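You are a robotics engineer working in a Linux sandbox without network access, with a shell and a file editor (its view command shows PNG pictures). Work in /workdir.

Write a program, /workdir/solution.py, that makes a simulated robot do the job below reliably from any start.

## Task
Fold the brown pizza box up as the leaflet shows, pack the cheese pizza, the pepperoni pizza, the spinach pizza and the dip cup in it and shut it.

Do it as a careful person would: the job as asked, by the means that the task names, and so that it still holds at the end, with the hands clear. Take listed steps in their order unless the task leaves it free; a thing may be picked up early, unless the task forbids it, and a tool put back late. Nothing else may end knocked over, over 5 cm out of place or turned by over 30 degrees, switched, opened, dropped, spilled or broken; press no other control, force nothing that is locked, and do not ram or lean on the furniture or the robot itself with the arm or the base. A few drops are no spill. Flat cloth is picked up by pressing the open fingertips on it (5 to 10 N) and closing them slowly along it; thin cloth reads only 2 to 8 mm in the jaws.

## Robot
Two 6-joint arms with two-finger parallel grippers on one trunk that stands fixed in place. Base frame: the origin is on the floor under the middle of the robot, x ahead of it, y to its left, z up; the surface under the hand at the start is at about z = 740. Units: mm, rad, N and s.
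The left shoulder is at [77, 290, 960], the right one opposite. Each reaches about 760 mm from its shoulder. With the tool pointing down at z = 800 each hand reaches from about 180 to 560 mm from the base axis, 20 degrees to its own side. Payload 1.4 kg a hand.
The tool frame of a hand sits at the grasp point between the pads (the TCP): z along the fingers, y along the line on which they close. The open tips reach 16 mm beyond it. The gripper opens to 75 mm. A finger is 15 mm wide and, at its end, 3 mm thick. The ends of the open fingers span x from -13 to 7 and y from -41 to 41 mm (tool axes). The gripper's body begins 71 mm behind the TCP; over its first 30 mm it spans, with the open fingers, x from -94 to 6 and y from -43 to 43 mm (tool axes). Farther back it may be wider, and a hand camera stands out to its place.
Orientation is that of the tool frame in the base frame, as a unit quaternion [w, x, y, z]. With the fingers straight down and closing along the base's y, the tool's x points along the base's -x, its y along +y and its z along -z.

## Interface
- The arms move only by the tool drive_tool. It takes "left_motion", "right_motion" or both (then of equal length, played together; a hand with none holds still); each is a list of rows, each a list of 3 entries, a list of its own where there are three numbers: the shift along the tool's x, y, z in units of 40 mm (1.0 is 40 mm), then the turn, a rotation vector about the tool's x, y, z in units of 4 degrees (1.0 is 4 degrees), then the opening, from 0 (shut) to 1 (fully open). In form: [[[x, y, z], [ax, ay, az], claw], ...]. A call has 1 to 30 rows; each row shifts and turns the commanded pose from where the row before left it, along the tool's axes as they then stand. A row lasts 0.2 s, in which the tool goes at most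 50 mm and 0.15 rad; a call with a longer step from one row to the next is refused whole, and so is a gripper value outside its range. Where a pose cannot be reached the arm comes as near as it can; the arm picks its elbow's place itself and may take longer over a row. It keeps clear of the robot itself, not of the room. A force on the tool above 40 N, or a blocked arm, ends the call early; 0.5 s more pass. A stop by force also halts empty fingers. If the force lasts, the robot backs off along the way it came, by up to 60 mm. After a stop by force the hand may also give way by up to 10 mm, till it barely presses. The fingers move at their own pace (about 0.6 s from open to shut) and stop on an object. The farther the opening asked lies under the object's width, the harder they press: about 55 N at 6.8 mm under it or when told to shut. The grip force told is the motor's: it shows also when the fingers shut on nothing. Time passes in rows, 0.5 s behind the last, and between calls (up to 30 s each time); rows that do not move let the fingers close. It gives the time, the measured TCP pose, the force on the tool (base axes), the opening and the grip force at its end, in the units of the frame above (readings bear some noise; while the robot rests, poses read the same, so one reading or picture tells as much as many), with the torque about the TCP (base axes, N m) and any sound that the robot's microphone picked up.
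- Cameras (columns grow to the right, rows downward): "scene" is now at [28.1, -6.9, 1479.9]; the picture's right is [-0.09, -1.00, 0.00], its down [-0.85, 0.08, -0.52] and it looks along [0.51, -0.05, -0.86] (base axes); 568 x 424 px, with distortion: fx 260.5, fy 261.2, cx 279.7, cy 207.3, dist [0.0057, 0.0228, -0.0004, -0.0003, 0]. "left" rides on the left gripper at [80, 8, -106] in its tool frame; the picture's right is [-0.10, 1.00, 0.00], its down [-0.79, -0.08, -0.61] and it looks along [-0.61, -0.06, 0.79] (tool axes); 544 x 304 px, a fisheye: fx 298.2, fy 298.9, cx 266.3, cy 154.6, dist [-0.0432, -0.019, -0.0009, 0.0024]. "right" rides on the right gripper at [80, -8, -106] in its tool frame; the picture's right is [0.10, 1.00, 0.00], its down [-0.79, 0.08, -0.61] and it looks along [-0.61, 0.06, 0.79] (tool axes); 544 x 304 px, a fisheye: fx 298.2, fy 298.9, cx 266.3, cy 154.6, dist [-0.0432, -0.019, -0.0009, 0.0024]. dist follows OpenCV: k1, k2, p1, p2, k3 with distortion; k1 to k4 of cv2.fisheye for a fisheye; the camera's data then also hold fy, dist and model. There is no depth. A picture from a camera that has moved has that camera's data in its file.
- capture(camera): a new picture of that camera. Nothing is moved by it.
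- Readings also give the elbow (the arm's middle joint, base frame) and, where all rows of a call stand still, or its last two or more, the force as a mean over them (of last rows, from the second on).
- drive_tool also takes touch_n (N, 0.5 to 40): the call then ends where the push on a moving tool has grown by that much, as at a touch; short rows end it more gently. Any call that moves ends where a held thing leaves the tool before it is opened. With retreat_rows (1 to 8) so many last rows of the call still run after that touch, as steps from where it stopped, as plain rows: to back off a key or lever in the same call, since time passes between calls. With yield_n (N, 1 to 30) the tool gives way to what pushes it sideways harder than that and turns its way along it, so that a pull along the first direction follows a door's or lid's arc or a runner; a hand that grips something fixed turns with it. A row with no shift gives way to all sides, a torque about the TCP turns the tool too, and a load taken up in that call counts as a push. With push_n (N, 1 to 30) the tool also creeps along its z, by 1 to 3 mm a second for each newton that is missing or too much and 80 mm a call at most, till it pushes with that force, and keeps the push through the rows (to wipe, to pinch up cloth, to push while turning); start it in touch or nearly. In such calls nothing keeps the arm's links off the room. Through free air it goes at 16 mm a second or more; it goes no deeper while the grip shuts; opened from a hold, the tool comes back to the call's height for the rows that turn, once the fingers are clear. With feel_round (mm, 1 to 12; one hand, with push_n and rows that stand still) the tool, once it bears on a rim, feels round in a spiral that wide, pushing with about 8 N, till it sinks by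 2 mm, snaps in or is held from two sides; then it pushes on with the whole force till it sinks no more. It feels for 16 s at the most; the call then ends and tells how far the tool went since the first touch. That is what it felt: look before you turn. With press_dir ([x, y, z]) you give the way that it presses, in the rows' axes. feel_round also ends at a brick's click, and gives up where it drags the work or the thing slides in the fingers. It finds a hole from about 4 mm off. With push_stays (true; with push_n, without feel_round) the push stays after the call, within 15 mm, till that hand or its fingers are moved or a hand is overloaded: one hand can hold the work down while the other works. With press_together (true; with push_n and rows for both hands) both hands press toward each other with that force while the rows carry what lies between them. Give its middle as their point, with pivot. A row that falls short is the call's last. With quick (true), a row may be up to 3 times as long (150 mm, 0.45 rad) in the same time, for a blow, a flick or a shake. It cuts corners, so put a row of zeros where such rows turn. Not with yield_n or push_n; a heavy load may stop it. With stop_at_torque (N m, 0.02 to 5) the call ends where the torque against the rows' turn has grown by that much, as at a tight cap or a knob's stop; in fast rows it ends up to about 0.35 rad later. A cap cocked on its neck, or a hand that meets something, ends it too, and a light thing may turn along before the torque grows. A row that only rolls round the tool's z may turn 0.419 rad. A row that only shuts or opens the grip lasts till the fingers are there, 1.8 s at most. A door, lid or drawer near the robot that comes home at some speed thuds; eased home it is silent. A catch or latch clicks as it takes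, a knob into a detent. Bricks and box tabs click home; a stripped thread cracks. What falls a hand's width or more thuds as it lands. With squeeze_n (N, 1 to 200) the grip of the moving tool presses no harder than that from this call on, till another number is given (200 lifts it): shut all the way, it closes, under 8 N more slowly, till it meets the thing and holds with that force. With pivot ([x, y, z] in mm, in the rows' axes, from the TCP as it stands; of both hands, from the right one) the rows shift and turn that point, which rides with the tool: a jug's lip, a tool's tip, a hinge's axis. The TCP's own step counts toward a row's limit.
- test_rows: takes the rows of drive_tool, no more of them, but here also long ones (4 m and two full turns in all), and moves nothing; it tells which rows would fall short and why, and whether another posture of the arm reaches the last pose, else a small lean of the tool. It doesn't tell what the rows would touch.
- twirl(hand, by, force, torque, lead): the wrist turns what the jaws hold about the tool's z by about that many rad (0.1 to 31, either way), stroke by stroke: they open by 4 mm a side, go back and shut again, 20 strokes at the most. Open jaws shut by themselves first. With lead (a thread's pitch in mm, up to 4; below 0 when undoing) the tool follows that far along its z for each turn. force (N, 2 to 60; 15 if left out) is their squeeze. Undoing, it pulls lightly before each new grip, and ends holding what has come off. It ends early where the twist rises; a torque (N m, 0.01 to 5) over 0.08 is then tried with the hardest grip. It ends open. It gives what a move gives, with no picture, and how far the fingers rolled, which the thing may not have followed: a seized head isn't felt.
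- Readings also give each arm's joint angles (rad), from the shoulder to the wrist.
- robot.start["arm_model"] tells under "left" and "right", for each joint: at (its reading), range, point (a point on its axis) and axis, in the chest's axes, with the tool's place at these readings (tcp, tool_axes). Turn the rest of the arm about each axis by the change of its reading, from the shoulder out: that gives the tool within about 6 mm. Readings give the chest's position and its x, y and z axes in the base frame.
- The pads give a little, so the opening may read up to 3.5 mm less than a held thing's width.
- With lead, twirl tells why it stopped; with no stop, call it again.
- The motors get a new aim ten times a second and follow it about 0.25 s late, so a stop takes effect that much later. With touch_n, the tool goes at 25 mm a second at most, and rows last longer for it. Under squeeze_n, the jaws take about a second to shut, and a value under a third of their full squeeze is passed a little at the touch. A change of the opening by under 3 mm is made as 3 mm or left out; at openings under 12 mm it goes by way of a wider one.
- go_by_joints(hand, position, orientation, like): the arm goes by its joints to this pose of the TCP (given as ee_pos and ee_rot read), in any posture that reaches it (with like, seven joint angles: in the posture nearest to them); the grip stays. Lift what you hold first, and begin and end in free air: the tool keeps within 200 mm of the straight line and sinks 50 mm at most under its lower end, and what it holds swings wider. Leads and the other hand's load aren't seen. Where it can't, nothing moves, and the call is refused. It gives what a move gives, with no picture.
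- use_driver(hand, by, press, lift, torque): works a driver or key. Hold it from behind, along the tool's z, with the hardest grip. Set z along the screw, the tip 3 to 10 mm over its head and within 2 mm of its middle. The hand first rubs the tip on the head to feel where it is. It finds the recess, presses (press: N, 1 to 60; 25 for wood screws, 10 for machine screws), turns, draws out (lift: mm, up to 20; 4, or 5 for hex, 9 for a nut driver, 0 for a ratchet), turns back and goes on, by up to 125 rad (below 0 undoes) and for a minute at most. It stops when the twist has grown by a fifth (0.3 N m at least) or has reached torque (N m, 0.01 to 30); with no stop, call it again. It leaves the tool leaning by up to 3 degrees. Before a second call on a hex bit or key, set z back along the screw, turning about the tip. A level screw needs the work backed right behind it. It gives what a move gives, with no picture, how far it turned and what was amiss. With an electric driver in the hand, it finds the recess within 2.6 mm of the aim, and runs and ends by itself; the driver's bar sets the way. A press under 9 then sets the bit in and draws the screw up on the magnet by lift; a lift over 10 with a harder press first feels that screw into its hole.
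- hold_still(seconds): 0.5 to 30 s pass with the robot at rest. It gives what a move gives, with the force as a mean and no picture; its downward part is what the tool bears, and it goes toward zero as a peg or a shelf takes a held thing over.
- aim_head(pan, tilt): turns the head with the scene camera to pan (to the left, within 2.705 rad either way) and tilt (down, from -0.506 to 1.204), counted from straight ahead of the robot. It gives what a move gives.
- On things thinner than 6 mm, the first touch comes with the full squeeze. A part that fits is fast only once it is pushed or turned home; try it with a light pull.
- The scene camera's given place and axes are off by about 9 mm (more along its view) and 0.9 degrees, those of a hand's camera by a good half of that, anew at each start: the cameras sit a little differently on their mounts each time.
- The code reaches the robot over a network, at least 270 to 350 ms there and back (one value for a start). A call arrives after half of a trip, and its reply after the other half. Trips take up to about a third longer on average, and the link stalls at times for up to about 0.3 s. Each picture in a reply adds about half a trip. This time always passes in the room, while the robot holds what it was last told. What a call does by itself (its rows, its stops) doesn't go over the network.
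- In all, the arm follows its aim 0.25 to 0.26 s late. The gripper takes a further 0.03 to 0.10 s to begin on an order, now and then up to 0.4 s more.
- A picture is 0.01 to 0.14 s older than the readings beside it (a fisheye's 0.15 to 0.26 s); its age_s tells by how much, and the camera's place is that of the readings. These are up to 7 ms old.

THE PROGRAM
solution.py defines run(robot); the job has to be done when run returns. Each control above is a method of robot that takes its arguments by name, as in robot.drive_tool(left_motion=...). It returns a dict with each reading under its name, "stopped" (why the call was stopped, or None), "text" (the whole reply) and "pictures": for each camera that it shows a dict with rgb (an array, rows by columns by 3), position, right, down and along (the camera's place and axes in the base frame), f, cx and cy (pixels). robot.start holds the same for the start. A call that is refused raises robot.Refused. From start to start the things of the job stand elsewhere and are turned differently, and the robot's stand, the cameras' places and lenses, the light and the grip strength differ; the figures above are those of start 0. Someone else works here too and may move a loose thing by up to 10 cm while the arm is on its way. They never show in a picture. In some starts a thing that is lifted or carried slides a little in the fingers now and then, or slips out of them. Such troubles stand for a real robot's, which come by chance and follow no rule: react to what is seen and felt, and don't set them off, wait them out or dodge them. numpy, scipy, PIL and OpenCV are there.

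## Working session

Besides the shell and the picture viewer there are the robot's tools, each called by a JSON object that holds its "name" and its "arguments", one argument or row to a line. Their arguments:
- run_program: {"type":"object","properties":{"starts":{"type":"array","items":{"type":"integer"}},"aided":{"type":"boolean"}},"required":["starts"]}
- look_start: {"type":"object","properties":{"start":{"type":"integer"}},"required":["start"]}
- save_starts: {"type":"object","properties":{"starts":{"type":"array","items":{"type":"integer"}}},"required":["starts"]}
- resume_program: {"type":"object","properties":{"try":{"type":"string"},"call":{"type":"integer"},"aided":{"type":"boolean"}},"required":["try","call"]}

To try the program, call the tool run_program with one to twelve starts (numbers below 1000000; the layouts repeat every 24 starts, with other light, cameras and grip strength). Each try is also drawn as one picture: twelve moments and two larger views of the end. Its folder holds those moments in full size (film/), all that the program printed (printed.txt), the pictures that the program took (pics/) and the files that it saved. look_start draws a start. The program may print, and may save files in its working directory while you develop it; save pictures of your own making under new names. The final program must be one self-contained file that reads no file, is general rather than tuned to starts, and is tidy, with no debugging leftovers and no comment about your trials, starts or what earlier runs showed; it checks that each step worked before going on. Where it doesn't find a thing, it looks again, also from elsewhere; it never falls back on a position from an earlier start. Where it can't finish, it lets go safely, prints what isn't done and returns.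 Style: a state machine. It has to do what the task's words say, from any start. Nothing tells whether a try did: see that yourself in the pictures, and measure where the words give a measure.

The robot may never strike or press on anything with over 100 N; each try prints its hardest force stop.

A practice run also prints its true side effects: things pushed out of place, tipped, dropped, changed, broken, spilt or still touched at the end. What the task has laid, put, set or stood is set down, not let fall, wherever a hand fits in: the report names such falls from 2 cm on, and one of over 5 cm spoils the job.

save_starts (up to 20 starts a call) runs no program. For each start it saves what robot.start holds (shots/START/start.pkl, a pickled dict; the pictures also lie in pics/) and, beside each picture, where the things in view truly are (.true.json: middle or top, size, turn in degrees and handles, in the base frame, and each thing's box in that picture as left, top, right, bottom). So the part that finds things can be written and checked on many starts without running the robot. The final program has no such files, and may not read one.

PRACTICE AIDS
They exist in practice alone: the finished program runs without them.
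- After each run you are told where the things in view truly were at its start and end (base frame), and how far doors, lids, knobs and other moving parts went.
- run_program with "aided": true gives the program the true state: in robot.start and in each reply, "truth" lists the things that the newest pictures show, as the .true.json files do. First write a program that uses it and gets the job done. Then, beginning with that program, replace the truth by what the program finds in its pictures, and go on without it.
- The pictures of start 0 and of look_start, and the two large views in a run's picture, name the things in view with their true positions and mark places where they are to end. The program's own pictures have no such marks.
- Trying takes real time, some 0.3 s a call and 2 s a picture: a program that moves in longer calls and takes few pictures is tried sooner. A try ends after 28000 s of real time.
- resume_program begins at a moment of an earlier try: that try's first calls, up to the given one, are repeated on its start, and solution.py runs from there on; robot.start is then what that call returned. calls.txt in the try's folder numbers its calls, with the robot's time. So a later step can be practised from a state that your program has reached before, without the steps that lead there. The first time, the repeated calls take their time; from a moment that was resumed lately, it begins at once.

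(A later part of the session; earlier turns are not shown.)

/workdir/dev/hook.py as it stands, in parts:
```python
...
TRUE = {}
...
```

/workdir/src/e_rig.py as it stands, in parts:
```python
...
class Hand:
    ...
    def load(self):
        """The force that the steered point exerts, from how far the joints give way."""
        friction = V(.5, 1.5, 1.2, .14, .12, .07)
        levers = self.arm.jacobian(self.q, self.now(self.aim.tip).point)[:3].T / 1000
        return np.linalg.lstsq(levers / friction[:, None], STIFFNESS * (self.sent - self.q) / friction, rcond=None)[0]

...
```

{"name": "run_program", "arguments": {
  "starts": [4,0,2,20,5,14,21],
  "aided": true
}}

```text
start 4: the program ran to its end; ended at 950 s after 385 calls; force stops 0; side effects: none; picture: runs/074_start4/film.png
truly, at the start (base frame, mm): brown pizza box middle [466.0, -72.0, 741.0], turned 5.0 degrees; cheese pizza middle [469.0, 381.0, 760.0], turned -53.0 degrees; brown pizza box inside top [466.0, -70.0, 743.0], turned 5.0 degrees; pepperoni pizza middle [594.0, -483.0, 760.0], turned 113.0 degrees; spinach pizza middle [548.0, 441.0, 760.0], turned 27.0 degrees; dip cup middle [498.0, -454.0, 762.0], turned 73.0 degrees; brown pizza box left front ear middle [362.0, -204.0, 741.0], turned to -0.0 degrees (shut 90.0, open 0.0); brown pizza box left side middle [351.0, -82.0, 741.0], turned to 0.0 degrees (shut 90.0, open 0.0); brown pizza box front wall middle [477.0, -192.0, 741.0], turned to -0.0 degrees (shut 90.0, open 0.0); brown pizza box wall top middle [479.0, -219.0, 741.0], turned to -0.0 degrees (shut 90.0, open 0.0); brown pizza box inner wall middle [482.0, -246.0, 741.0], turned to 0.0 degrees (shut 90.0, open 0.0); brown pizza box left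 back ear middle [340.0, 37.0, 741.0], turned to 0.0 degrees (shut 90.0, open 0.0); brown pizza box right front ear middle [592.0, -183.0, 741.0], turned to -0.0 degrees (shut 90.0, open 0.0); brown pizza box back wall middle [454.0, 49.0, 741.0], turned to -0.0 degrees (shut 90.0, open 0.0); brown pizza box right side middle [581.0, -61.0, 741.0], turned to 0.0 degrees (shut 90.0, open 0.0); brown pizza box lid flap middle [433.0, 274.0, 741.0], turned to 0.0 degrees (shut 90.0, open 0.0)
truly, at the end (base frame, mm): brown pizza box middle [384.0, -95.0, 742.0], turned 1.0 degrees; cheese pizza middle [469.0, 381.0, 760.0], turned -53.0 degrees; brown pizza box inside top [384.0, -93.0, 743.0], turned 1.0 degrees; pepperoni pizza middle [594.0, -483.0, 760.0], turned 113.0 degrees; spinach pizza middle [548.0, 441.0, 760.0], turned 27.0 degrees; dip cup middle [498.0, -454.0, 762.0], turned 73.0 degrees; serving board middle [508.0, 411.0, 746.0], turned -53.0 degrees; serving board middle [546.0, -468.0, 746.0], turned 73.0 degrees; brown pizza box lid flap middle [381.0, 252.0, 742.0], turned to 0.0 degrees (shut 90.0, open 0.0); brown pizza box inner wall middle [386.0, -217.0, 799.0], turned to 55.7 degrees (shut 90.0, open 0.0); brown pizza box wall top middle [386.0, -229.0, 776.0], turned to 26.5 degrees (shut 90.0, open 0.0); brown pizza box front wall middle [386.0, -210.0, 757.0], turned to 40.9 degrees (shut 90.0, open 0.0); brown pizza box left front ear middle [320.0, -189.0, 769.0], turned to 89.8 degrees (shut 90.0, open 0.0); brown pizza box right front ear middle [452.0, -189.0, 770.0], turned to 87.0 degrees (shut 90.0, open 0.0)
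truly, parts that move: brown pizza box left front ear turns from 90 (shut) to 0 (open) degrees: -0 at the start, -18.2 to 150.3 on the way, 89.8 at the end; brown pizza box left side turns from 90 (shut) to 0 (open) degrees: 0 at the start, 0 to 142.6 on the way, 82.9 at the end; brown pizza box front wall turns from 90 (shut) to 0 (open) degrees: -0 at the start, -0 to 91.2 on the way, 40.9 at the end; brown pizza box wall top turns from 90 (shut) to 0 (open) degrees: -0 at the start, -0 to 60.3 on the way, 26.5 at the end; brown pizza box inner wall turns from 90 (shut) to 0 (open) degrees: 0 at the start, 0 to 121.8 on the way, 55.7 at the end; brown pizza box left back ear turns from 90 (shut) to 0 (open) degrees: 0 at the start, -18.2 to 0 on the way, -6.4 at the end; brown pizza box right front ear turns from 90 (shut) to 0 (open) degrees: -0 at the start, -7.1 to 145.9 on the way, 87 at the end; brown pizza box back wall turns from 90 (shut) to 0 (open) degrees: -0 at the start, -0 to -0 on the way, -0 at the end
[6 calibrate] [47 shift] [68 side] got 82/82 0/-1 2/-1
[122 side] got 88/85 -5/-6 -4/-6
[164 ear] got 89/87
[193 ear] got 94/90
[225 front] got 51/52 47/25 16/38
[271 tuck] got 44/41 28/26 56/56
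[308 tuck] make_fold: the finger has slipped off the card
got 42/41 26/26 57/56
[343 tuck] make_fold: the finger has slipped off the card
got 42/41 26/26 57/56
[379 give_up] Not finished: the front wall is not folded, nothing is packed and the box is not shut
[385 None]

start 0: the program ran to its end; ended at 952 s after 391 calls; force stops 0; side effects: none; picture: runs/074_start0/film.png
truly, at the start (base frame, mm): brown pizza box middle [489.0, -39.0, 741.0], turned 17.0 degrees; cheese pizza middle [430.0, 383.0, 760.0], turned -99.0 degrees; brown pizza box inside top [489.0, -37.0, 743.0], turned 17.0 degrees; pepperoni pizza middle [512.0, -386.0, 760.0], turned 147.0 degrees; spinach pizza middle [528.0, 368.0, 760.0], turned -19.0 degrees; dip cup middle [416.0, -415.0, 762.0], turned 107.0 degrees; brown pizza box left lid wing middle [318.0, 160.0, 741.0], turned to 0.0 degrees (shut 90.0, open 0.0); brown pizza box left back ear middle [344.0, 43.0, 741.0], turned to 0.0 degrees (shut 90.0, open 0.0); brown pizza box lid middle [420.0, 187.0, 741.0], turned to 0.0 degrees (shut 90.0, open 0.0); brown pizza box back wall middle [454.0, 77.0, 741.0], turned to -0.0 degrees (shut 90.0, open 0.0); brown pizza box left side middle [378.0, -72.0, 741.0], turned to 0.0 degrees (shut 90.0, open 0.0); brown pizza box left front ear middle [414.0, -189.0, 741.0], turned to -0.0 degrees (shut 90.0, open 0.0); brown pizza box lid flap middle [388.0, 294.0, 741.0], turned to 0.0 degrees (shut 90.0, open 0.0); brown pizza box right lid wing middle [521.0, 221.0, 741.0], turned to 0.0 degrees (shut 90.0, open 0.0); brown pizza box right back ear middle [565.0, 110.0, 741.0], turned to 0.0 degrees (shut 90.0, open 0.0); brown pizza box front wall middle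 [524.0, -154.0, 741.0], turned to -0.0 degrees (shut 90.0, open 0.0)
truly, at the end (base frame, mm): brown pizza box middle [393.0, -86.0, 742.0], turned 0.0 degrees; cheese pizza middle [430.0, 383.0, 760.0], turned -99.0 degrees; brown pizza box inside top [393.0, -85.0, 743.0], turned 0.0 degrees; pepperoni pizza middle [512.0, -386.0, 760.0], turned 147.0 degrees; spinach pizza middle [528.0, 368.0, 760.0], turned -19.0 degrees; dip cup middle [416.0, -415.0, 762.0], turned 107.0 degrees; serving board middle [464.0, -400.0, 746.0], turned 107.0 degrees; serving board middle [479.0, 376.0, 746.0], turned -99.0 degrees; brown pizza box lid flap middle [390.0, 261.0, 742.0], turned to 0.0 degrees (shut 90.0, open 0.0); brown pizza box wall top middle [394.0, -221.0, 776.0], turned to 27.0 degrees (shut 90.0, open 0.0); brown pizza box inner wall middle [394.0, -209.0, 799.0], turned to 55.9 degrees (shut 90.0, open 0.0); brown pizza box front wall middle [394.0, -201.0, 757.0], turned to 40.4 degrees (shut 90.0, open 0.0); brown pizza box left front ear middle [328.0, -180.0, 769.0], turned to 90.8 degrees (shut 90.0, open 0.0); brown pizza box right front ear middle [460.0, -179.0, 770.0], turned to 89.4 degrees (shut 90.0, open 0.0)
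truly, parts that move: brown pizza box left lid wing turns from 90 (shut) to 0 (open) degrees: 0 at the start, 0 to 0.1 on the way, 0.1 at the end; brown pizza box left back ear turns from 90 (shut) to 0 (open) degrees: 0 at the start, -14 to 0 on the way, -0.7 at the end; brown pizza box lid turns from 90 (shut) to 0 (open) degrees: 0 at the start, 0 to 0.1 on the way, 0 at the end; brown pizza box back wall turns from 90 (shut) to 0 (open) degrees: -0 at the start, -0 to -0 on the way, -0 at the end; brown pizza box left side turns from 90 (shut) to 0 (open) degrees: 0 at the start, 0 to 141.2 on the way, 82.1 at the end; brown pizza box left front ear turns from 90 (shut) to 0 (open) degrees: -0 at the start, -14 to 152 on the way, 90.8 at the end; brown pizza box lid flap turns from 90 (shut) to 0 (open) degrees: 0 at the start, 0 to 0 on the way, 0 at the end; brown pizza box right lid wing turns from 90 (shut) to 0 (open) degrees: 0 at the start, 0 to 0.1 on the way, 0.1 at the end
[6 calibrate] [47 shift] [67 shift] [86 side] got 80/82 -3/-1 0/-1
[137 side] got 87/84 1/-1 0/-1
[176 ear] got 90/90
[206 ear] got 93/91
[235 front] got 52/52 43/31 22/32
[279 tuck] got 37/41 55/27 36/56
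[317 tuck] make_fold: the finger has slipped off the card
got 41/41 28/27 60/56
[350 tuck] make_fold: the finger has slipped off the card
got 40/40 26/27 60/56
[385 give_up] Not finished: the front wall is not folded, nothing is packed and the box is not shut
[391 None]

start 2: the program ran to its end; ended at 1562 s after 586 calls; force stops 0; side effects: none; picture: runs/074_start2/film.png
truly, at the start (base frame, mm): brown pizza box middle [403.0, -132.0, 741.0], turned 5.0 degrees; cheese pizza middle [681.0, 343.0, 760.0], turned 105.0 degrees; brown pizza box inside top [403.0, -131.0, 743.0], turned 5.0 degrees; pepperoni pizza middle [583.0, -446.0, 760.0], turned 89.0 degrees; spinach pizza middle [584.0, 317.0, 760.0], turned -175.0 degrees; dip cup middle [507.0, -380.0, 762.0], turned 49.0 degrees; brown pizza box left side middle [288.0, -142.0, 741.0], turned to 0.0 degrees (shut 90.0, open 0.0); brown pizza box front wall middle [414.0, -253.0, 741.0], turned to -0.0 degrees (shut 90.0, open 0.0); brown pizza box left front ear middle [299.0, -264.0, 741.0], turned to -0.0 degrees (shut 90.0, open 0.0); brown pizza box wall top middle [416.0, -280.0, 741.0], turned to -0.0 degrees (shut 90.0, open 0.0); brown pizza box inner wall middle [419.0, -307.0, 741.0], turned to 0.0 degrees (shut 90.0, open 0.0); brown pizza box back wall middle [393.0, -12.0, 741.0], turned to -0.0 degrees (shut 90.0, open 0.0); brown pizza box left back ear middle [278.0, -23.0, 741.0], turned to 0.0 degrees (shut 90.0, open 0.0); brown pizza box right side middle [519.0, -122.0, 741.0], turned to 0.0 degrees (shut 90.0, open 0.0); brown pizza box right front ear middle [529.0, -244.0, 741.0], turned to -0.0 degrees (shut 90.0, open 0.0); brown pizza box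 right back ear middle [508.0, -2.0, 741.0], turned to 0.0 degrees (shut 90.0, open 0.0)
truly, at the end (base frame, mm): brown pizza box middle [404.0, -72.0, 742.0], turned 1.0 degrees; cheese pizza middle [681.0, 343.0, 760.0], turned 105.0 degrees; brown pizza box inside top [404.0, -70.0, 743.0], turned 1.0 degrees; pepperoni pizza middle [583.0, -446.0, 760.0], turned 89.0 degrees; spinach pizza middle [584.0, 317.0, 760.0], turned -175.0 degrees; dip cup middle [507.0, -380.0, 762.0], turned 49.0 degrees; serving board middle [545.0, -413.0, 746.0], turned 49.0 degrees; brown pizza box lid flap middle [397.0, 275.0, 742.0], turned to 0.1 degrees (shut 90.0, open 0.0); brown pizza box left lid wing middle [302.0, 166.0, 757.0], turned to 57.5 degrees (shut 90.0, open 0.0); brown pizza box wall top middle [405.0, -165.0, 790.0], turned to 80.7 degrees (shut 90.0, open 0.0); brown pizza box front wall middle [405.0, -169.0, 766.0], turned to 89.5 degrees (shut 90.0, open 0.0); serving board middle [632.0, 330.0, 746.0], turned 105.0 degrees; brown pizza box inner wall middle [405.0, -161.0, 767.0], turned to 98.3 degrees (shut 90.0, open 0.0); brown pizza box lid middle [399.0, 164.0, 741.0], turned to 0.0 degrees (shut 90.0, open 0.0)
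truly, parts that move: brown pizza box left side turns from 90 (shut) to 0 (open) degrees: 0 at the start, 0 to 146.4 on the way, 88.7 at the end; brown pizza box front wall turns from 90 (shut) to 0 (open) degrees: -0 at the start, -0 to 91.2 on the way, 89.5 at the end; brown pizza box left front ear turns from 90 (shut) to 0 (open) degrees: -0 at the start, -27.9 to 151 on the way, 89.6 at the end; brown pizza box wall top turns from 90 (shut) to 0 (open) degrees: -0 at the start, -0 to 98.1 on the way, 80.7 at the end; brown pizza box inner wall turns from 90 (shut) to 0 (open) degrees: 0 at the start, 0 to 110.6 on the way, 98.3 at the end; brown pizza box back wall turns from 90 (shut) to 0 (open) degrees: -0 at the start, -0 to -0 on the way, -0 at the end; brown pizza box left back ear turns from 90 (shut) to 0 (open) degrees: 0 at the start, -27.9 to 152.4 on the way, 85.9 at the end; brown pizza box right side turns from 90 (shut) to 0 (open) degrees: 0 at the start, 0 to 136.6 on the way, 88.7 at the end
[6 calibrate] [47 shift] [66 shift] [86 side] got 82/81 1/-1 2/-1
[137 side] got 88/87 -13/-13 -14/-13
[187 ear] got 90/88
[217 ear] got 91/90
[249 front] got 52/52 49/53 10/2
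[296 tuck] got 87/90 83/79 95/100
[335 seat] #341 heard: click, click
[346 ear] got 88/86
[375 ear] got 1/86
[406 wing] got 104/104
[461 wing] make_fold: the finger has slipped off the card
got 3/1
[498 wing] make_fold: the finger has slipped off the card
got 37/32
[540 wing] got 61/58
[580 give_up] Not finished: the near wing is not folded, nothing is packed and the box is not shut
[586 None]

start 20: the program ran to its end; ended at 1687 s after 623 calls; force stops 0; side effects: none; picture: runs/074_start20/film.png
truly, at the start (base frame, mm): brown pizza box middle [391.0, 47.0, 741.0], turned -150.0 degrees; cheese pizza middle [578.0, 297.0, 760.0], turned -74.0 degrees; brown pizza box inside top [392.0, 46.0, 743.0], turned -150.0 degrees; pepperoni pizza middle [604.0, -421.0, 760.0], turned 154.0 degrees; spinach pizza middle [674.0, 325.0, 760.0], turned 6.0 degrees; dip cup middle [513.0, -462.0, 762.0], turned 114.0 degrees; brown pizza box right lid wing middle [418.0, -213.0, 741.0], turned to 0.0 degrees (shut 90.0, open 0.0); brown pizza box right back ear middle [350.0, -114.0, 741.0], turned to 0.0 degrees (shut 90.0, open 0.0); brown pizza box lid middle [508.0, -158.0, 741.0], turned to 0.0 degrees (shut 90.0, open 0.0); brown pizza box back wall middle [451.0, -58.0, 741.0], turned to -0.0 degrees (shut 90.0, open 0.0); brown pizza box right side middle [291.0, -10.0, 741.0], turned to 0.0 degrees (shut 90.0, open 0.0); brown pizza box lid flap middle [563.0, -255.0, 741.0], turned to 0.0 degrees (shut 90.0, open 0.0); brown pizza box left lid wing middle [602.0, -109.0, 741.0], turned to 0.0 degrees (shut 90.0, open 0.0); brown pizza box left back ear middle [551.0, 0.0, 741.0], turned to 0.0 degrees (shut 90.0, open 0.0); brown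 pizza box inner wall middle [305.0, 200.0, 741.0], turned to 0.0 degrees (shut 90.0, open 0.0); brown pizza box left front ear middle [431.0, 211.0, 741.0], turned to -0.0 degrees (shut 90.0, open 0.0)
truly, at the end (base frame, mm): brown pizza box middle [400.0, 59.0, 741.0], turned 179.0 degrees; cheese pizza middle [578.0, 297.0, 760.0], turned -74.0 degrees; brown pizza box inside top [400.0, 57.0, 743.0], turned 179.0 degrees; pepperoni pizza middle [604.0, -421.0, 760.0], turned 154.0 degrees; spinach pizza middle [674.0, 325.0, 760.0], turned 6.0 degrees; dip cup middle [513.0, -462.0, 762.0], turned 114.0 degrees; serving board middle [558.0, -442.0, 746.0], turned 114.0 degrees; brown pizza box lid flap middle [395.0, -288.0, 742.0], turned to 0.3 degrees (shut 90.0, open 0.0); brown pizza box right lid wing middle [293.0, -179.0, 750.0], turned to 25.4 degrees (shut 90.0, open 0.0); brown pizza box lid middle [397.0, -177.0, 741.0], turned to 0.0 degrees (shut 90.0, open 0.0); brown pizza box wall top middle [401.0, 153.0, 790.0], turned to 80.3 degrees (shut 90.0, open 0.0); brown pizza box front wall middle [402.0, 156.0, 766.0], turned to 89.5 degrees (shut 90.0, open 0.0); brown pizza box left lid wing middle [479.0, -182.0, 760.0], turned to 103.5 degrees (shut 90.0, open 0.0)
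truly, parts that move: brown pizza box right lid wing turns from 90 (shut) to 0 (open) degrees: 0 at the start, 0 to 25.4 on the way, 25.4 at the end; brown pizza box right back ear turns from 90 (shut) to 0 (open) degrees: 0 at the start, -25.2 to 150.1 on the way, 89.4 at the end; brown pizza box lid turns from 90 (shut) to 0 (open) degrees: 0 at the start, 0 to 0.1 on the way, 0 at the end; brown pizza box back wall turns from 90 (shut) to 0 (open) degrees: -0 at the start, -0.2 to -0 on the way, -0 at the end; brown pizza box right side turns from 90 (shut) to 0 (open) degrees: 0 at the start, 0 to 145.2 on the way, 89.5 at the end; brown pizza box lid flap turns from 90 (shut) to 0 (open) degrees: 0 at the start, 0 to 0.3 on the way, 0.3 at the end; brown pizza box left lid wing turns from 90 (shut) to 0 (open) degrees: 0 at the start, 0 to 172 on the way, 103.5 at the end; brown pizza box left back ear turns from 90 (shut) to 0 (open) degrees: 0 at the start, -7.7 to 136 on the way, 80.9 at the end
[6 calibrate] [47 shift] [67 shift] [88 side] got 84/81 -2/-1 -1/-1
[138 side] got 84/82 0/-1 1/-1
[177 side] got 87/87 -11/-12 -11/-12
[227 ear] got 89/89
[256 ear] got 89/87
[290 front] got 51/52 49/56 15/2
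[338 tuck] #358 heard: click, click
got 90/90 95/80 94/99
[377 ear] make_fold: a move ended early: right hand out of reach, approached as far as the arm can: row 3 (row 3: the arm would meet the other arm; short by 31.0 mm and 0.0 rad)
inspect: no free way for the left hand
got 82/81
[415 ear] got 90/90
[446 wing] got 104/104
[497 wing] make_fold: the finger has slipped off the card
got 2/0
[537 wing] make_fold: the finger has slipped off the card
got 2/1
[575 wing] make_fold: the finger has slipped off the card
got 26/25
[617 give_up] Not finished: the near wing is not folded, nothing is packed and the box is not shut
[623 None]

start 5: the program ran to its end; ended at 1466 s after 563 calls; force stops 1, the hardest at 40 N; side effects: none; picture: runs/074_start5/film.png
truly, at the start (base frame, mm): brown pizza box middle [475.0, -179.0, 741.0], turned -4.0 degrees; cheese pizza middle [622.0, 470.0, 760.0], turned -140.0 degrees; brown pizza box inside top [475.0, -178.0, 743.0], turned -4.0 degrees; pepperoni pizza middle [465.0, -477.0, 760.0], turned -20.0 degrees; spinach pizza middle [686.0, 393.0, 760.0], turned -60.0 degrees; dip cup middle [552.0, -427.0, 762.0], turned -60.0 degrees; brown pizza box left front ear middle [350.0, -293.0, 741.0], turned to -0.0 degrees (shut 90.0, open 0.0); brown pizza box left side middle [359.0, -170.0, 741.0], turned to 0.0 degrees (shut 90.0, open 0.0); brown pizza box left lid wing middle [388.0, 68.0, 741.0], turned to 0.0 degrees (shut 90.0, open 0.0); brown pizza box left back ear middle [369.0, -51.0, 741.0], turned to 0.0 degrees (shut 90.0, open 0.0); brown pizza box front wall middle [465.0, -300.0, 741.0], turned to -0.0 degrees (shut 90.0, open 0.0); brown pizza box wall top middle [463.0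, -327.0, 741.0], turned to -0.0 degrees (shut 90.0, open 0.0); brown pizza box inner wall middle [461.0, -354.0, 741.0], turned to 0.0 degrees (shut 90.0, open 0.0); brown pizza box lid middle [493.0, 56.0, 741.0], turned to 0.0 degrees (shut 90.0, open 0.0); brown pizza box back wall middle [484.0, -59.0, 741.0], turned to -0.0 degrees (shut 90.0, open 0.0); brown pizza box lid flap middle [502.0, 167.0, 741.0], turned to 0.0 degrees (shut 90.0, open 0.0)
truly, at the end (base frame, mm): brown pizza box middle [374.0, -73.0, 742.0], turned -2.0 degrees; cheese pizza middle [622.0, 470.0, 760.0], turned -140.0 degrees; brown pizza box inside top [374.0, -72.0, 743.0], turned -2.0 degrees; pepperoni pizza middle [465.0, -477.0, 760.0], turned -20.0 degrees; spinach pizza middle [686.0, 393.0, 760.0], turned -60.0 degrees; dip cup middle [552.0, -427.0, 762.0], turned -60.0 degrees; serving board middle [509.0, -452.0, 746.0], turned -60.0 degrees; brown pizza box lid flap middle [388.0, 274.0, 742.0], turned to 0.6 degrees (shut 90.0, open 0.0); brown pizza box wall top middle [370.0, -167.0, 790.0], turned to 90.0 degrees (shut 90.0, open 0.0); serving board middle [654.0, 431.0, 746.0], turned -140.0 degrees; brown pizza box front wall middle [369.0, -170.0, 766.0], turned to 89.4 degrees (shut 90.0, open 0.0); brown pizza box inner wall middle [370.0, -163.0, 766.0], turned to 89.1 degrees (shut 90.0, open 0.0); brown pizza box left lid wing middle [278.0, 170.0, 742.0], turned to 0.0 degrees (shut 90.0, open 0.0); brown pizza box right front ear middle [432.0, -169.0, 766.0], turned to 89.6 degrees (shut 90.0, open 0.0); brown pizza box lid middle [384.0, 163.0, 741.0], turned to 0.1 degrees (shut 90.0, open 0.0)
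truly, parts that move: brown pizza box left front ear turns from 90 (shut) to 0 (open) degrees: -0 at the start, -23.8 to 149 on the way, 89.6 at the end; brown pizza box left side turns from 90 (shut) to 0 (open) degrees: 0 at the start, -0.8 to 144.6 on the way, 90.4 at the end; brown pizza box left lid wing turns from 90 (shut) to 0 (open) degrees: 0 at the start, 0 to 0 on the way, 0 at the end; brown pizza box left back ear turns from 90 (shut) to 0 (open) degrees: 0 at the start, -23.7 to 150.9 on the way, 89.9 at the end; brown pizza box front wall turns from 90 (shut) to 0 (open) degrees: -0 at the start, -0 to 90.6 on the way, 89.4 at the end; brown pizza box wall top turns from 90 (shut) to 0 (open) degrees: -0 at the start, -0 to 98.1 on the way, 90 at the end; brown pizza box inner wall turns from 90 (shut) to 0 (open) degrees: 0 at the start, 0 to 110.5 on the way, 89.1 at the end; brown pizza box lid turns from 90 (shut) to 0 (open) degrees: 0 at the start, 0 to 0.5 on the way, 0.1 at the end
[6 calibrate] [47 shift] [69 side] got 65/66 1/0 2/0
[118 side] got 86/87 -11/-12 -8/-12
[154 side] got 15/86 15/-10 34/-10
[193 ear] got 90/89
[224 ear] got 91/89
[255 front] got 54/52 48/52 4/2
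[302 tuck] make_fold: a move ended early: stopped in row 4 (left hand): the force on the tool passed its limit at 40 N (the readings are from after the stop); the commanded pose is now the measured one
got 51/52 54/52 3/2
[323 tuck] #343 heard: click, click
got 89/89 94/90 95/89
[362 ear] got 84/83
[389 ear] got 93/90
[420 wing] make_fold: the finger has slipped off the card
got 1/0
[461 wing] make_fold: the finger has slipped off the card
got 0/0
[504 wing] got 0/0
[557 give_up] Not finished: the far wing is not folded, nothing is packed and the box is not shut
[563 None]

start 14: the program ran to its end; ended at 1586 s after 646 calls; force stops 0; side effects: none; picture: runs/074_start14/film.png
truly, at the start (base frame, mm): brown pizza box middle [489.0, 6.0, 741.0], turned 20.0 degrees; cheese pizza middle [615.0, 368.0, 760.0], turned -171.0 degrees; brown pizza box inside top [488.0, 7.0, 743.0], turned 20.0 degrees; pepperoni pizza middle [544.0, -515.0, 760.0], turned 111.0 degrees; spinach pizza middle [631.0, 269.0, 760.0], turned -91.0 degrees; dip cup middle [449.0, -483.0, 762.0], turned 71.0 degrees; brown pizza box left front ear middle [423.0, -149.0, 741.0], turned to -0.0 degrees (shut 90.0, open 0.0); brown pizza box left side middle [380.0, -34.0, 741.0], turned to 0.0 degrees (shut 90.0, open 0.0); brown pizza box lid flap middle [370.0, 332.0, 741.0], turned to 0.0 degrees (shut 90.0, open 0.0); brown pizza box left back ear middle [339.0, 79.0, 741.0], turned to 0.0 degrees (shut 90.0, open 0.0); brown pizza box front wall middle [530.0, -108.0, 741.0], turned to -0.0 degrees (shut 90.0, open 0.0); brown pizza box wall top middle [540.0, -133.0, 741.0], turned to -0.0 degrees (shut 90.0, open 0.0); brown pizza box inner wall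 middle [549.0, -159.0, 741.0], turned to 0.0 degrees (shut 90.0, open 0.0); brown pizza box left lid wing middle [307.0, 194.0, 741.0], turned to 0.0 degrees (shut 90.0, open 0.0); brown pizza box lid middle [408.0, 228.0, 741.0], turned to 0.0 degrees (shut 90.0, open 0.0); brown pizza box right lid wing middle [506.0, 267.0, 741.0], turned to 0.0 degrees (shut 90.0, open 0.0)
truly, at the end (base frame, mm): brown pizza box middle [392.0, -85.0, 741.0], turned 1.0 degrees; cheese pizza middle [426.0, -41.0, 751.0], turned -176.0 degrees; brown pizza box inside top [392.0, -83.0, 743.0], turned 1.0 degrees; pepperoni pizza middle [353.0, -118.0, 751.0], turned -88.0 degrees; spinach pizza middle [348.0, -40.0, 751.0], turned -64.0 degrees; dip cup middle [433.0, -119.0, 753.0], turned 123.0 degrees; serving board middle [496.0, -499.0, 746.0], turned 71.0 degrees; brown pizza box lid flap middle [387.0, 254.0, 758.0], turned to 54.9 degrees (shut 90.0, open 0.0); brown pizza box wall top middle [393.0, -179.0, 790.0], turned to 87.8 degrees (shut 90.0, open 0.0); brown pizza box left front ear middle [330.0, -179.0, 766.0], turned to 89.6 degrees (shut 90.0, open 0.0); brown pizza box front wall middle [393.0, -182.0, 766.0], turned to 89.4 degrees (shut 90.0, open 0.0); brown pizza box inner wall middle [393.0, -175.0, 766.0], turned to 91.3 degrees (shut 90.0, open 0.0); brown pizza box left lid wing middle [306.0, 153.0, 760.0], turned to 103.5 degrees (shut 90.0, open 0.0); serving board middle [623.0, 318.0, 746.0], turned -171.0 degrees; brown pizza box right front ear middle [455.0, -178.0, 766.0], turned to 89.6 degrees (shut 90.0, open 0.0)
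truly, parts that move: brown pizza box left front ear turns from 90 (shut) to 0 (open) degrees: -0 at the start, -23.3 to 150.1 on the way, 89.6 at the end; brown pizza box left side turns from 90 (shut) to 0 (open) degrees: 0 at the start, 0 to 144.4 on the way, 89.1 at the end; brown pizza box lid flap turns from 90 (shut) to 0 (open) degrees: 0 at the start, 0 to 94.4 on the way, 54.9 at the end; brown pizza box left back ear turns from 90 (shut) to 0 (open) degrees: 0 at the start, -23.2 to 147.8 on the way, 88 at the end; brown pizza box front wall turns from 90 (shut) to 0 (open) degrees: -0 at the start, -0 to 90.9 on the way, 89.4 at the end; brown pizza box wall top turns from 90 (shut) to 0 (open) degrees: -0 at the start, -0 to 97.7 on the way, 87.8 at the end; brown pizza box inner wall turns from 90 (shut) to 0 (open) degrees: 0 at the start, 0 to 110.5 on the way, 91.3 at the end; brown pizza box left lid wing turns from 90 (shut) to 0 (open) degrees: 0 at the start, 0 to 172 on the way, 103.5 at the end
[6 calibrate] [48 shift] [68 shift] [89 side] got 84/84 -2/-1 2/-1
[141 side] got 86/86 -10/-10 -9/-10
[182 ear] got 88/86
[211 ear] got 95/90
[241 front] got 51/52 58/49 0/8
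[287 tuck] #305 heard: click, click
got 90/89 64/88 95/91
[324 ear] got 83/82
[352 ear] got 90/88
[381 wing] make_fold: the finger has slipped off the card
got 85/82
[426 wing] got 104/104
[462 wing] got 105/104
[507 flap] got 58/55
[552 pack] disc green 0.0
[570 pack] disc green 0.0
[588 pack] disc green 0.0
[606 pack] disc green 0.0
[623 pack] pack: the dip cup cannot be taken into the box
[630 pack] pack: the dip cup cannot be taken into the box
[640 give_up] Not finished: not packed: dip cup; the box is not shut
[646 None]

start 21: the program ran to its end; ended at 1461 s after 589 calls; force stops 0; side effects: none; picture: runs/074_start21/film.png
truly, at the start (base frame, mm): brown pizza box middle [492.0, -14.0, 741.0], turned 167.0 degrees; cheese pizza middle [494.0, 420.0, 760.0], turned 104.0 degrees; brown pizza box inside top [492.0, -16.0, 743.0], turned 167.0 degrees; pepperoni pizza middle [419.0, -482.0, 760.0], turned -36.0 degrees; spinach pizza middle [397.0, 395.0, 760.0], turned -176.0 degrees; dip cup middle [516.0, -458.0, 762.0], turned -76.0 degrees; brown pizza box right back ear middle [353.0, -106.0, 741.0], turned to 0.0 degrees (shut 90.0, open 0.0); brown pizza box right lid wing middle [336.0, -224.0, 741.0], turned to 0.0 degrees (shut 90.0, open 0.0); brown pizza box back wall middle [465.0, -132.0, 741.0], turned to -0.0 degrees (shut 90.0, open 0.0); brown pizza box lid middle [440.0, -244.0, 741.0], turned to 0.0 degrees (shut 90.0, open 0.0); brown pizza box right front ear middle [407.0, 131.0, 741.0], turned to -0.0 degrees (shut 90.0, open 0.0); brown pizza box right side middle [379.0, 12.0, 741.0], turned to 0.0 degrees (shut 90.0, open 0.0); brown pizza box lid flap middle [415.0, -353.0, 741.0], turned to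 0.0 degrees (shut 90.0, open 0.0); brown pizza box left lid wing middle [542.0, -271.0, 741.0], turned to 0.0 degrees (shut 90.0, open 0.0); brown pizza box left back ear middle [578.0, -157.0, 741.0], turned to 0.0 degrees (shut 90.0, open 0.0); brown pizza box front wall middle [519.0, 104.0, 741.0], turned to -0.0 degrees (shut 90.0, open 0.0)
truly, at the end (base frame, mm): brown pizza box middle [392.0, 92.0, 741.0], turned -180.0 degrees; cheese pizza middle [348.0, 127.0, 751.0], turned 44.0 degrees; brown pizza box inside top [392.0, 90.0, 743.0], turned -180.0 degrees; pepperoni pizza middle [348.0, 52.0, 751.0], turned 24.0 degrees; spinach pizza middle [397.0, 395.0, 760.0], turned -176.0 degrees; dip cup middle [516.0, -458.0, 762.0], turned -76.0 degrees; serving board middle [467.0, -470.0, 746.0], turned -76.0 degrees; serving board middle [445.0, 407.0, 746.0], turned 104.0 degrees; brown pizza box lid flap middle [395.0, -247.0, 758.0], turned to 55.7 degrees (shut 90.0, open 0.0); brown pizza box wall top middle [391.0, 185.0, 790.0], turned to 79.5 degrees (shut 90.0, open 0.0); brown pizza box front wall middle [391.0, 188.0, 766.0], turned to 89.5 degrees (shut 90.0, open 0.0); brown pizza box inner wall middle [392.0, 181.0, 767.0], turned to 99.5 degrees (shut 90.0, open 0.0); brown pizza box left front ear middle [454.0, 186.0, 766.0], turned to 89.6 degrees (shut 90.0, open 0.0); brown pizza box right lid wing middle [312.0, -149.0, 760.0], turned to 103.5 degrees (shut 90.0, open 0.0)
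truly, parts that move: brown pizza box right back ear turns from 90 (shut) to 0 (open) degrees: 0 at the start, -18.9 to 145.6 on the way, 86.8 at the end; brown pizza box right lid wing turns from 90 (shut) to 0 (open) degrees: 0 at the start, 0 to 172 on the way, 103.5 at the end; brown pizza box back wall turns from 90 (shut) to 0 (open) degrees: -0 at the start, -0.1 to -0 on the way, 0 at the end; brown pizza box lid turns from 90 (shut) to 0 (open) degrees: 0 at the start, 0 to 0.1 on the way, -0 at the end; brown pizza box right front ear turns from 90 (shut) to 0 (open) degrees: -0 at the start, -18.9 to 150.7 on the way, 89.6 at the end; brown pizza box right side turns from 90 (shut) to 0 (open) degrees: 0 at the start, 0 to 142.9 on the way, 89.4 at the end; brown pizza box lid flap turns from 90 (shut) to 0 (open) degrees: 0 at the start, 0 to 95.5 on the way, 55.7 at the end; brown pizza box left lid wing turns from 90 (shut) to 0 (open) degrees: 0 at the start, 0 to 172 on the way, 103.5 at the end
[6 calibrate] [47 shift] [68 side] got 81/82 9/-1 -1/-1
[117 side] got 85/85 -8/-7 -8/-7
[157 ear] got 91/89
[187 ear] got 92/90
[218 front] got 54/52 60/54 2/8
[265 tuck] #285 heard: click, click
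got 91/90 95/79 95/100
[302 ear] got 83/82
[329 ear] got 88/87
[363 wing] got 103/104
[417 wing] got 105/104
[462 flap] got 57/56
[505 pack] disc green 0.0
[524 pack] disc green 0.0
[542 pack] pack: the spinach pizza is not found
[552 pack] pack: the spinach pizza is not found
[562 pack] pack: the spinach pizza is not found
[583 give_up] Not finished: not packed: spinach pizza, dip cup; the box is not shut
[589 None]
```

```bash
cd /workdir; cat > dev/tr.sh <<'P'
#!/bin/bash
# tr.sh run from to : compact TRUE trace
grep "TRUE\|==" /workdir/runs/$1/detail.txt | grep -v "{}" | awk -F'[# ]' -v a=$2 -v b=$3 '$2>=a && $2<=b' | sed "s/TRUE \[[^]]*\] [0-9]* //; s/'//g; s/front ear/fe/g; s/back ear/be/g; s/ side/ s/g; s/near /n/g; s/far /f/g; s/front wall/W/g; s/wall top/T/g; s/inner wall/I/g; s/: / /g; s/,//g" | tr '\n' ' ' | sed 's/#[0-9]* ==/\n==/g; s/#[0-9]* stroke//g; s/  */ /g' | cut -c1-${W:-500}; echo
P
chmod +x dev/tr.sh; dev/tr.sh 074_start4 164 308; dev/tr.sh 074_start0 176 317;  dev/tr.sh 074_start21 157 302; dev/tr.sh 074_start5 224 362
```

```text
#164 {nfe -6 ns 85 nbe -6} 
== ear t=382 {ffe 145 fs 71} #193 {ffe 87 fs 82} 
== ear t=475 {nfe 150 ns 71} #225 {nfe 90 ns 85} 
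== front t=573 {W 7 T 12} {W 36 T 26 I 9} {nfe 102 W 91 T 46 I 11 ffe 97} {nfe 99 I 68 ffe 95 fs 84} #271 {nfe 90 W 52 T 25 I 38 ffe 87 fs 82} 
== tuck t=690 {W 89 T 34 I 48 ffe 92} {nfe 94 W 91 T 39 I 83 fs 84} {nfe 92 T 46 I 105 fs 86} {nfe 90 ns 88 T 58 I 122 ffe 90 fs 88} {T 60 I 120} #308 {ns 85 W 41 T 26 I 56 ffe 87 fs 82} 
== tuck t=773 

#176 {nbe -1 ns 84 nfe -1} 
== ear t=408 {fs 65 ffe 150} #206 {fs 82 ffe 90} 
== ear t=500 {ns 74 nfe 152} #235 {ns 84 nfe 91} 
== front t=593 {T 20} {W 26 T 41 I 10} {nfe 106 W 92 T 53 ffe 101} {nfe 103 T 46 I 54 fs 84} #266 over {I 56} #279 {nfe 91 W 52 T 31 I 32 fs 82 ffe 90} 
== tuck t=704 {nfe 93 W 91 T 41 I 40 ffe 95} {T 49 I 74 fs 85} {ns 87 T 55 I 102 fs 87 ffe 92} {nfe 90 T 59 I 120 ffe 90} {T 61} #317 {ns 84 nfe 88 W 41 T 27 I 56 fs 82 ffe 88} 
== tuck t=785 

#157 {nbe -7 nfe -7 ns 85} 
== ear t=375 {fs 73 ffe 148} #187 {fs 82 ffe 89} 
== ear t=468 {nfe 150 ns 72} #218 {nfe 90 ns 85} 
== front t=562 {T 17} {W 23 T 40 I 11} {nfe 95 W 91 T 56 ffe 98} {ns 90 fs 90 T 88 I 20} #265 {nfe 88 ns 85 W 52 fs 82 T 54 I 8 ffe 87} 
== tuck t=675 {nfe 96 W 91 fs 84 T 66 I 12 ffe 103} {nfe 93 ns 90 fs 90 T 98 I 22 ffe 93} {I 56} {nfe 90 T 69 I 111 ffe 90} {T 76 I 104} {T 79 I 101} 
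== ear t=758 

#224 {ffe 89 fs 87} 
== ear t=587 {nfe 149 ns 73} #255 {nfe 89 ns 86} 
== front t=686 {W 8 T 8} {W 33 T 23 I 11} {nfe 92 W 91 T 45 ffe 91} {nfe 94 ns 89 T 86 fs 89} #302 {nfe 89 ns 86 W 52 T 52 I 2 ffe 89 fs 87} 
== tuck t=806 
== tuck t=860 {nfe 92 W 87 T 73 I 5 ffe 91} {W 90 T 98 I 19 ffe 93 fs 90} {ns 90 I 55} {nfe 90 T 70 I 110 ffe 90} {T 92 I 89} #362 {T 90} 
== ear t=948 
```

```bash
cd /workdir; for s in 4 0 21 2; do grep -B4 "over" runs/074_start$s/detail.txt | grep "bear_down\|TRUE.*side\|bend.*w 3[0-9]" | head -6 | sed "s/\[ */[/g; s/  */ /g; s/TRUE.*{//" | cut -c1-140; echo; done; dev/tr.sh 074_start5 69 154
```

```text
#105 stroke 'far front ear': -7, 'far side': 138, 'far back ear': -7}
#106 bear_down r aim [63.8 -59.9 13.5] off [5.6 0.3 4.5] f [-1.8 -0. -5.2] load [-2.7 0.5 -12.2] F [1.4 -1. 11.7] w 33.7 
#107 bear_down r aim [63.8 -59.9 11. ] off [7.3 0.7 5.2] f [-1.8 -0. -5.2] load [-2.9 0.5 -13. ] F [1.5 0. 12.5] w 33.7 
#108 bear_down r aim [63.8 -59.9 8.9] off [9.2 0.7 5.5] f [-1.8 -0. -5.2] load [-3.3 0.6 -13.2] F [0.7 -0.6 13.3] w 33.7 
#148 stroke 'near front ear': -5, 'near side': 137, 'near back ear': -5}
#149 bear_down l aim [-63.8 60.1 16. ] off [-1.6 -3.6 3.7] f [2.4 -0.6 -6.8] load [3.8 -0.5 -13.6] F [-4.6 1. 13.5] w 33.7 

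#120 stroke 'far back ear': -3, 'far side': 136, 'far front ear': -3}
#121 bear_down r aim [63.8 -59.9 14.1] off [5. 3.7 4.6] f [-1.9 0.8 -5.4] load [-1.8 0.4 -12.4] F [1.4 -1.3 11.3] w 34.4 
#122 bear_down r aim [63.8 -59.9 11.6] off [6.7 3.9 4.9] f [-1.9 0.8 -5.4] load [-2.1 0.5 -12.8] F [-0.8 -0.9 12.6] w 34.4 
#123 bear_down r aim [63.8 -59.9 9.4] off [8.1 4. 5.6] f [-1.9 0.8 -5.4] load [-2.2 0.6 -13.6] F [0.7 -0.4 13.9] w 34.4 
#160 stroke 'near side': 127}
#161 bend r aim [-63.8 60. 18.6] off [0.8 4. 5.6] f [2. 0.5 -5.7] load [3.7 1.5 -18.2] F [-3.5 0.9 13.5] w 33.6 

#101 bear_down l aim [63.7 -29.8 14.5] off [6.2 2.4 3.5] f [-2.3 0.2 -6.7] load [-3.5 0.6 -11.4] F [1.4 -1.2 12.1] w 34.6 
#102 bear_down l aim [63.7 -29.8 11.9] off [8.1 3.2 3.6] f [-2.3 0.2 -6.7] load [-3.8 0.4 -11.2] F [0.9 -1.3 12.3] w 34.6 
#103 bear_down l aim [63.7 -29.8 9.2] off [10. 3.9 4.3] f [-2.3 0.2 -6.7] load [-4. 0.4 -11.8] F [2.1 -1.2 13.2] w 34.6 
#104 over 'far side': 137}
#141 stroke 'near back ear': -5, 'near front ear': -5, 'near side': 137}
#142 bear_down r aim [-63.9 -30. 16.2] off [0.4 -4.1 7.3] f [1.8 -0.6 -5.3] load [2.9 -0.9 -14.8] F [-1.1 -0.5 12.3] w 33.5 

#121 bear_down r aim [63.8 -30. 15.2] off [7.6 1.9 4. ] f [-2.2 0.2 -6.3] load [-3.3 1.2 -11.5] F [1.6 0.6 8.9] w 33.4 
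#122 bear_down r aim [63.8 -30. 11.8] off [9.9 2.9 4.8] f [-2.2 0.2 -6.3] load [-3.6 1. -11.6] F [1.6 -1.4 11.3] w 33.4 
#123 bear_down r aim [63.8 -30. 9. ] off [11.7 3.7 5.3] f [-2.2 0.2 -6.3] load [-4.1 0.6 -11.1] F [2.3 -1. 11.9] w 33.4 
#124 over 'far side': 137}
#170 stroke 'near side': 139, 'near front ear': -9, 'near back ear': -9}
#171 bear_down l aim [-64. 0. 16.8] off [-1.2 -2.7 5. ] f [1.9 -0.9 -5.5] load [3.4 -1.8 -13.9] F [-6.1 2.7 12.7] w 33.4 


== s t=157 {fs 6} {fs 25} {fs 61} {fs 101} {fs 108} {fs 112} {fs 114} #105 over {fs 93} #118 {fs 66} 
== s t=277 {fs 69} {fs 107} {fs 119} {ffe -2 fs 135 fbe -2} {ffe -11 fs 140 fbe -11} {ffe -20 fs 144 fbe -20} #154 {ffe -12 fs 87 fbe -12} 
== s t=374 
```

```bash
cd /workdir; cat > dev/w.sh <<'P'
#!/bin/bash
# w.sh run from to : working hand's lines only
awk -F'[# ]' -v a=$2 -v b=$3 '$2>=a && $2<=b' /workdir/runs/$1/detail.txt | grep -v "fit \|whereab\|press \|withdraw\|let_up\|look_from\|place \|{}\|== \|${4:-zzz}" | grep -v "f \[[^]]*-\(28\|20\|18\|16\|15\)\. *\] load" | sed "s/TRUE \[[^]]*\] [0-9]* //; s/\[ */[/g; s/  */ /g; s/\. / /g; s/\.\]/]/g; s/ \]/]/g; s/ bend / /; s/ aim / /; s/ stroke / /; s/'//g; s/ F \[[^]]*\]//; s/-0 /0 /g" | cut -c1-${W:-150}
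P
chmod +x dev/w.sh; dev/w.sh 074_start5 69 106 "land r"; echo; dev/w.sh 074_start5 420 450 "land r"
```

```text
#69 team 3.6 right [148 -60 0] [-0.19, 0.47, -0.86] holder [-35 -40 3] [0.33, -0.17, -0.93]
#71 land l [-35 -40 8] off [-3.1 -0.3 1.1] f [0 0 0] load [3.5 -0.9 -4] w 0.0 
#72 land l [-35 -40 2] off [0.1 -0.8 5.6] f [0 0 0] load [4.2 -1.6 -7.6] w 0.0 
#80 r [147.9 -59.8 0] off [0.6 -1.3 -0.2] f [0 0 -7] load [0.1 0.5 -7.3] w 74.5 
#82 r [139.9 -59.8 0] off [-9.4 0.7 -3.2] f [-20 2.3 -7] load [-18 1 -3.3] w 75.0 
#84 r [147.5 -59.8 15] off [0.4 3.4 1.1] f [0 0 0] load [0.9 -0.9 -0.2] w 74.8 
#85 {far side: 6}
#86 r [148.2 -59.8 0] off [-5.2 0.4 -0.2] f [0 0 -7] load [1.6 -0.4 -6.1] w 74.5 
#88 r [139.3 -59.8 0] off [-2.2 2.9 -1.1] f [-10 1.1 -7] load [-9.4 -0.4 -4.3] w 75.0 
#90 r [128.5 -59.8 23.3] off [1.5 3.1 -1.5] f [-9.4 1.1 7.1] load [-8.7 0 8.2] w 75.0 
#91 {far side: 25}
#92 r [103.1 -59.8 37.3] off [7.7 2.8 1] f [-6.9 1 3.1] load [-8.5 0.2 2.8] w 55.2 
#93 {far side: 61}
#94 r [89.2 -59.8 37.2] off [-7.8 3.6 -1.4] f [-8.4 1.3 0.6] load [-5.4 -0.4 2.3] w 38.6 
#95 {far side: 101}
#96 r [79.2 -59.8 32.5] off [-1.1 4.3 0.2] f [-5.2 0.9 -2.2] load [-4.4 -1 -0.8] w 33.9 
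#97 {far side: 108}
#98 r [70.8 -59.8 26.7] off [7.3 4.6 0.4] f [-3.2 0.6 -3.9] load [-4.6 -1.2 -2.5] w 33.9 
#99 {far side: 112}
#100 r [63.7 -59.8 18.6] off [15 5.3 2] f [-1.8 0.4 -5.2] load [-5 -1.7 -2.3] w 33.9 
#101 {far side: 114}
#102 bear_down r [63.7 -59.8 14.6] off [17.1 5.6 3.6] f [-1.8 0.4 -5.2] load [-5.2 -1.3 -3.9] w 33.9 
#103 bear_down r [63.7 -59.8 10.6] off [21.2 6.3 4.1] f [-1.8 0.4 -5.2] load [-6.2 -1.8 -2.2] w 33.9 
#104 bear_down r [63.7 -59.8 6.6] off [22.5 5.9 3.9] f [-1.8 0.4 -5.2] load [-6.8 -1.8 -1.7] w 33.9 
#105 over {far side: 93}

#420 got 93/90
#420 {near back ear: 90}
#420 team 2.6 left [135.7 240 0] [-0.19, -0.25, -0.95] holder [-35 270 3] [0.63, 0.17, -0.75]
#428 land l [135.7 240 5] off [-1.7 3.3 2] f [0 0 0] load [-0.4 -0.8 -2.2] w 75.0 
#429 land l [135.7 240 -1] off [-1.1 2.6 2.2] f [0 0 0] load [-0.2 -0.7 -2.7] w 75.0 
#430 land l [135.7 240 -2.7] off [-1 3.1 1.6] f [0 0 0] load [-0.3 -0.9 -1.8] w 75.0 
#431 land l [135.7 240 -4.4] off [-1.6 3.2 1.6] f [0 0 0] load [-0.2 -0.8 -1.8] w 75.0 
#432 land l [135.7 240 -6.1] off [-0.7 3.5 2.6] f [0 0 0] load [-0.2 -1 -3.3] w 75.0 
#433 l [135.8 239.9 -3.1] off [-1.2 3.3 -0.5] f [0 0 -7] load [-0.6 -0.8 -5.8] w 74.8 
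#435 l [127.8 239.9 -3.1] off [-9.7 4.9 -3.3] f [-20 3.7 -7] load [-18.6 2.6 -2.4] w 75.0 
#437 l [135.8 239.9 9.5] off [-1.5 1.3 1.3] f [0 0 0] load [0.2 -0.3 -1.7] w 75.0 
#439 l [136.2 239.9 -3.1] off [-4.2 2 -0.8] f [0 0 -7] load [0.7 -0.4 -6.5] w 74.8 
#441 l [127.3 239.9 -3.1] off [-1.9 -0.1 -2.5] f [-10 1.9 -7] load [-10.3 2.2 -2.9] w 75.0 
#443 l [118.3 239.9 16.3] off [0.1 2.4 -1.9] f [-9.5 1.9 7.1] load [-9.9 1.1 10.5] w 75.0 
#445 l [97 239.9 26.9] off [-36.8 10.3 -2.2] f [-7.6 1.7 3.1] load [0.8 -0.2 5] w 56.0 
#447 l [97 239.9 26.9] off [-5.7 1.6 -2.1] f [0 0 0] load [0.4 0 3.3] w 56.0 
```

```bash
cd /workdir; cat > dev/vv.py <<'P'
# vv.py run n... : hand views, small
import sys,pickle,glob,numpy as np,cv2
from PIL import Image
ims=[]
for n in sys.argv[2:]:
    r,n=n.split(':') if ':' in n else (sys.argv[1],n)
    im=pickle.load(open(f'/workdir/runs/{r}/view{int(n):04d}.pkl','rb'))['rgb']
    im=im[:304,:544] if im.shape[0]==304 else im[60:364,12:556]
    ims.append(cv2.resize(im,(408,228),interpolation=cv2.INTER_AREA))
c=min(len(ims),3); ims+=[ims[0]*0]*(-len(ims)%c)
Image.fromarray(np.vstack([np.hstack(ims[i:i+c]) for i in range(0,len(ims),c)])).save('/tmp/m.png')
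P
python3 dev/vv.py 074_start5 434 436 438 442 444 446; grep "^#43[5-8]\|^#44[1-6]" runs/074_start5/detail.txt | grep "TRUE\|bend r" | sed 's/\[ */[/g; s/  */ /g' | cut -c1-130; grep "place" runs/074_start5/detail.txt | tail -1 | cut -c1-80
```

```text
#435 bend r aim [-35. 270. 7.1] off [2.9 -6.8 -6. ] f [12. -2.2 -28. ] load [7.1 -3.6 -21.8] F [-11.8 2.8 26.5] w 0.0 
#436 stroke TRUE [392. -70. -1.] 0 {}
#437 bend r aim [-35. 270. 7.1] off [-2.1 -4.5 -6.8] f [0. 0. -28.] load [-0.8 -1. -26.5] F [-1.2 -1.3 26.8] w 0.0 
#438 stroke TRUE [392. -70. -1.] 0 {}
#441 bend r aim [-35. 270. 7.1] off [0.4 -5.9 -6.3] f [6. -1.1 -28. ] load [3.4 -2.1 -24.5] F [-7.5 0.9 26. ] w 0.0 
#442 stroke TRUE [392. -70. -1.] 0 {}
#443 bend r aim [-35. 270. 7.1] off [-0.1 -5.9 -6.2] f [5.7 -1.1 -28. ] load [3.8 -1.8 -25.2] F [-6.2 1.3 26.8] w 0.0 
#444 stroke TRUE [392. -70. -1.] 0 {}
#445 bend r aim [-35. 270. 7.1] off [0.1 -5.9 -6.2] f [4.5 -1. -28. ] load [2.1 -2.1 -24.9] F [-8.1 -1. 25.3] w 0.0 
#446 stroke TRUE [392. -70. -1.] 0 {}
#550 place [395. -84. 740.] 0 42 326.0 772.0 {'chee': [618.0, 463.0, 752.0], 'pe
```

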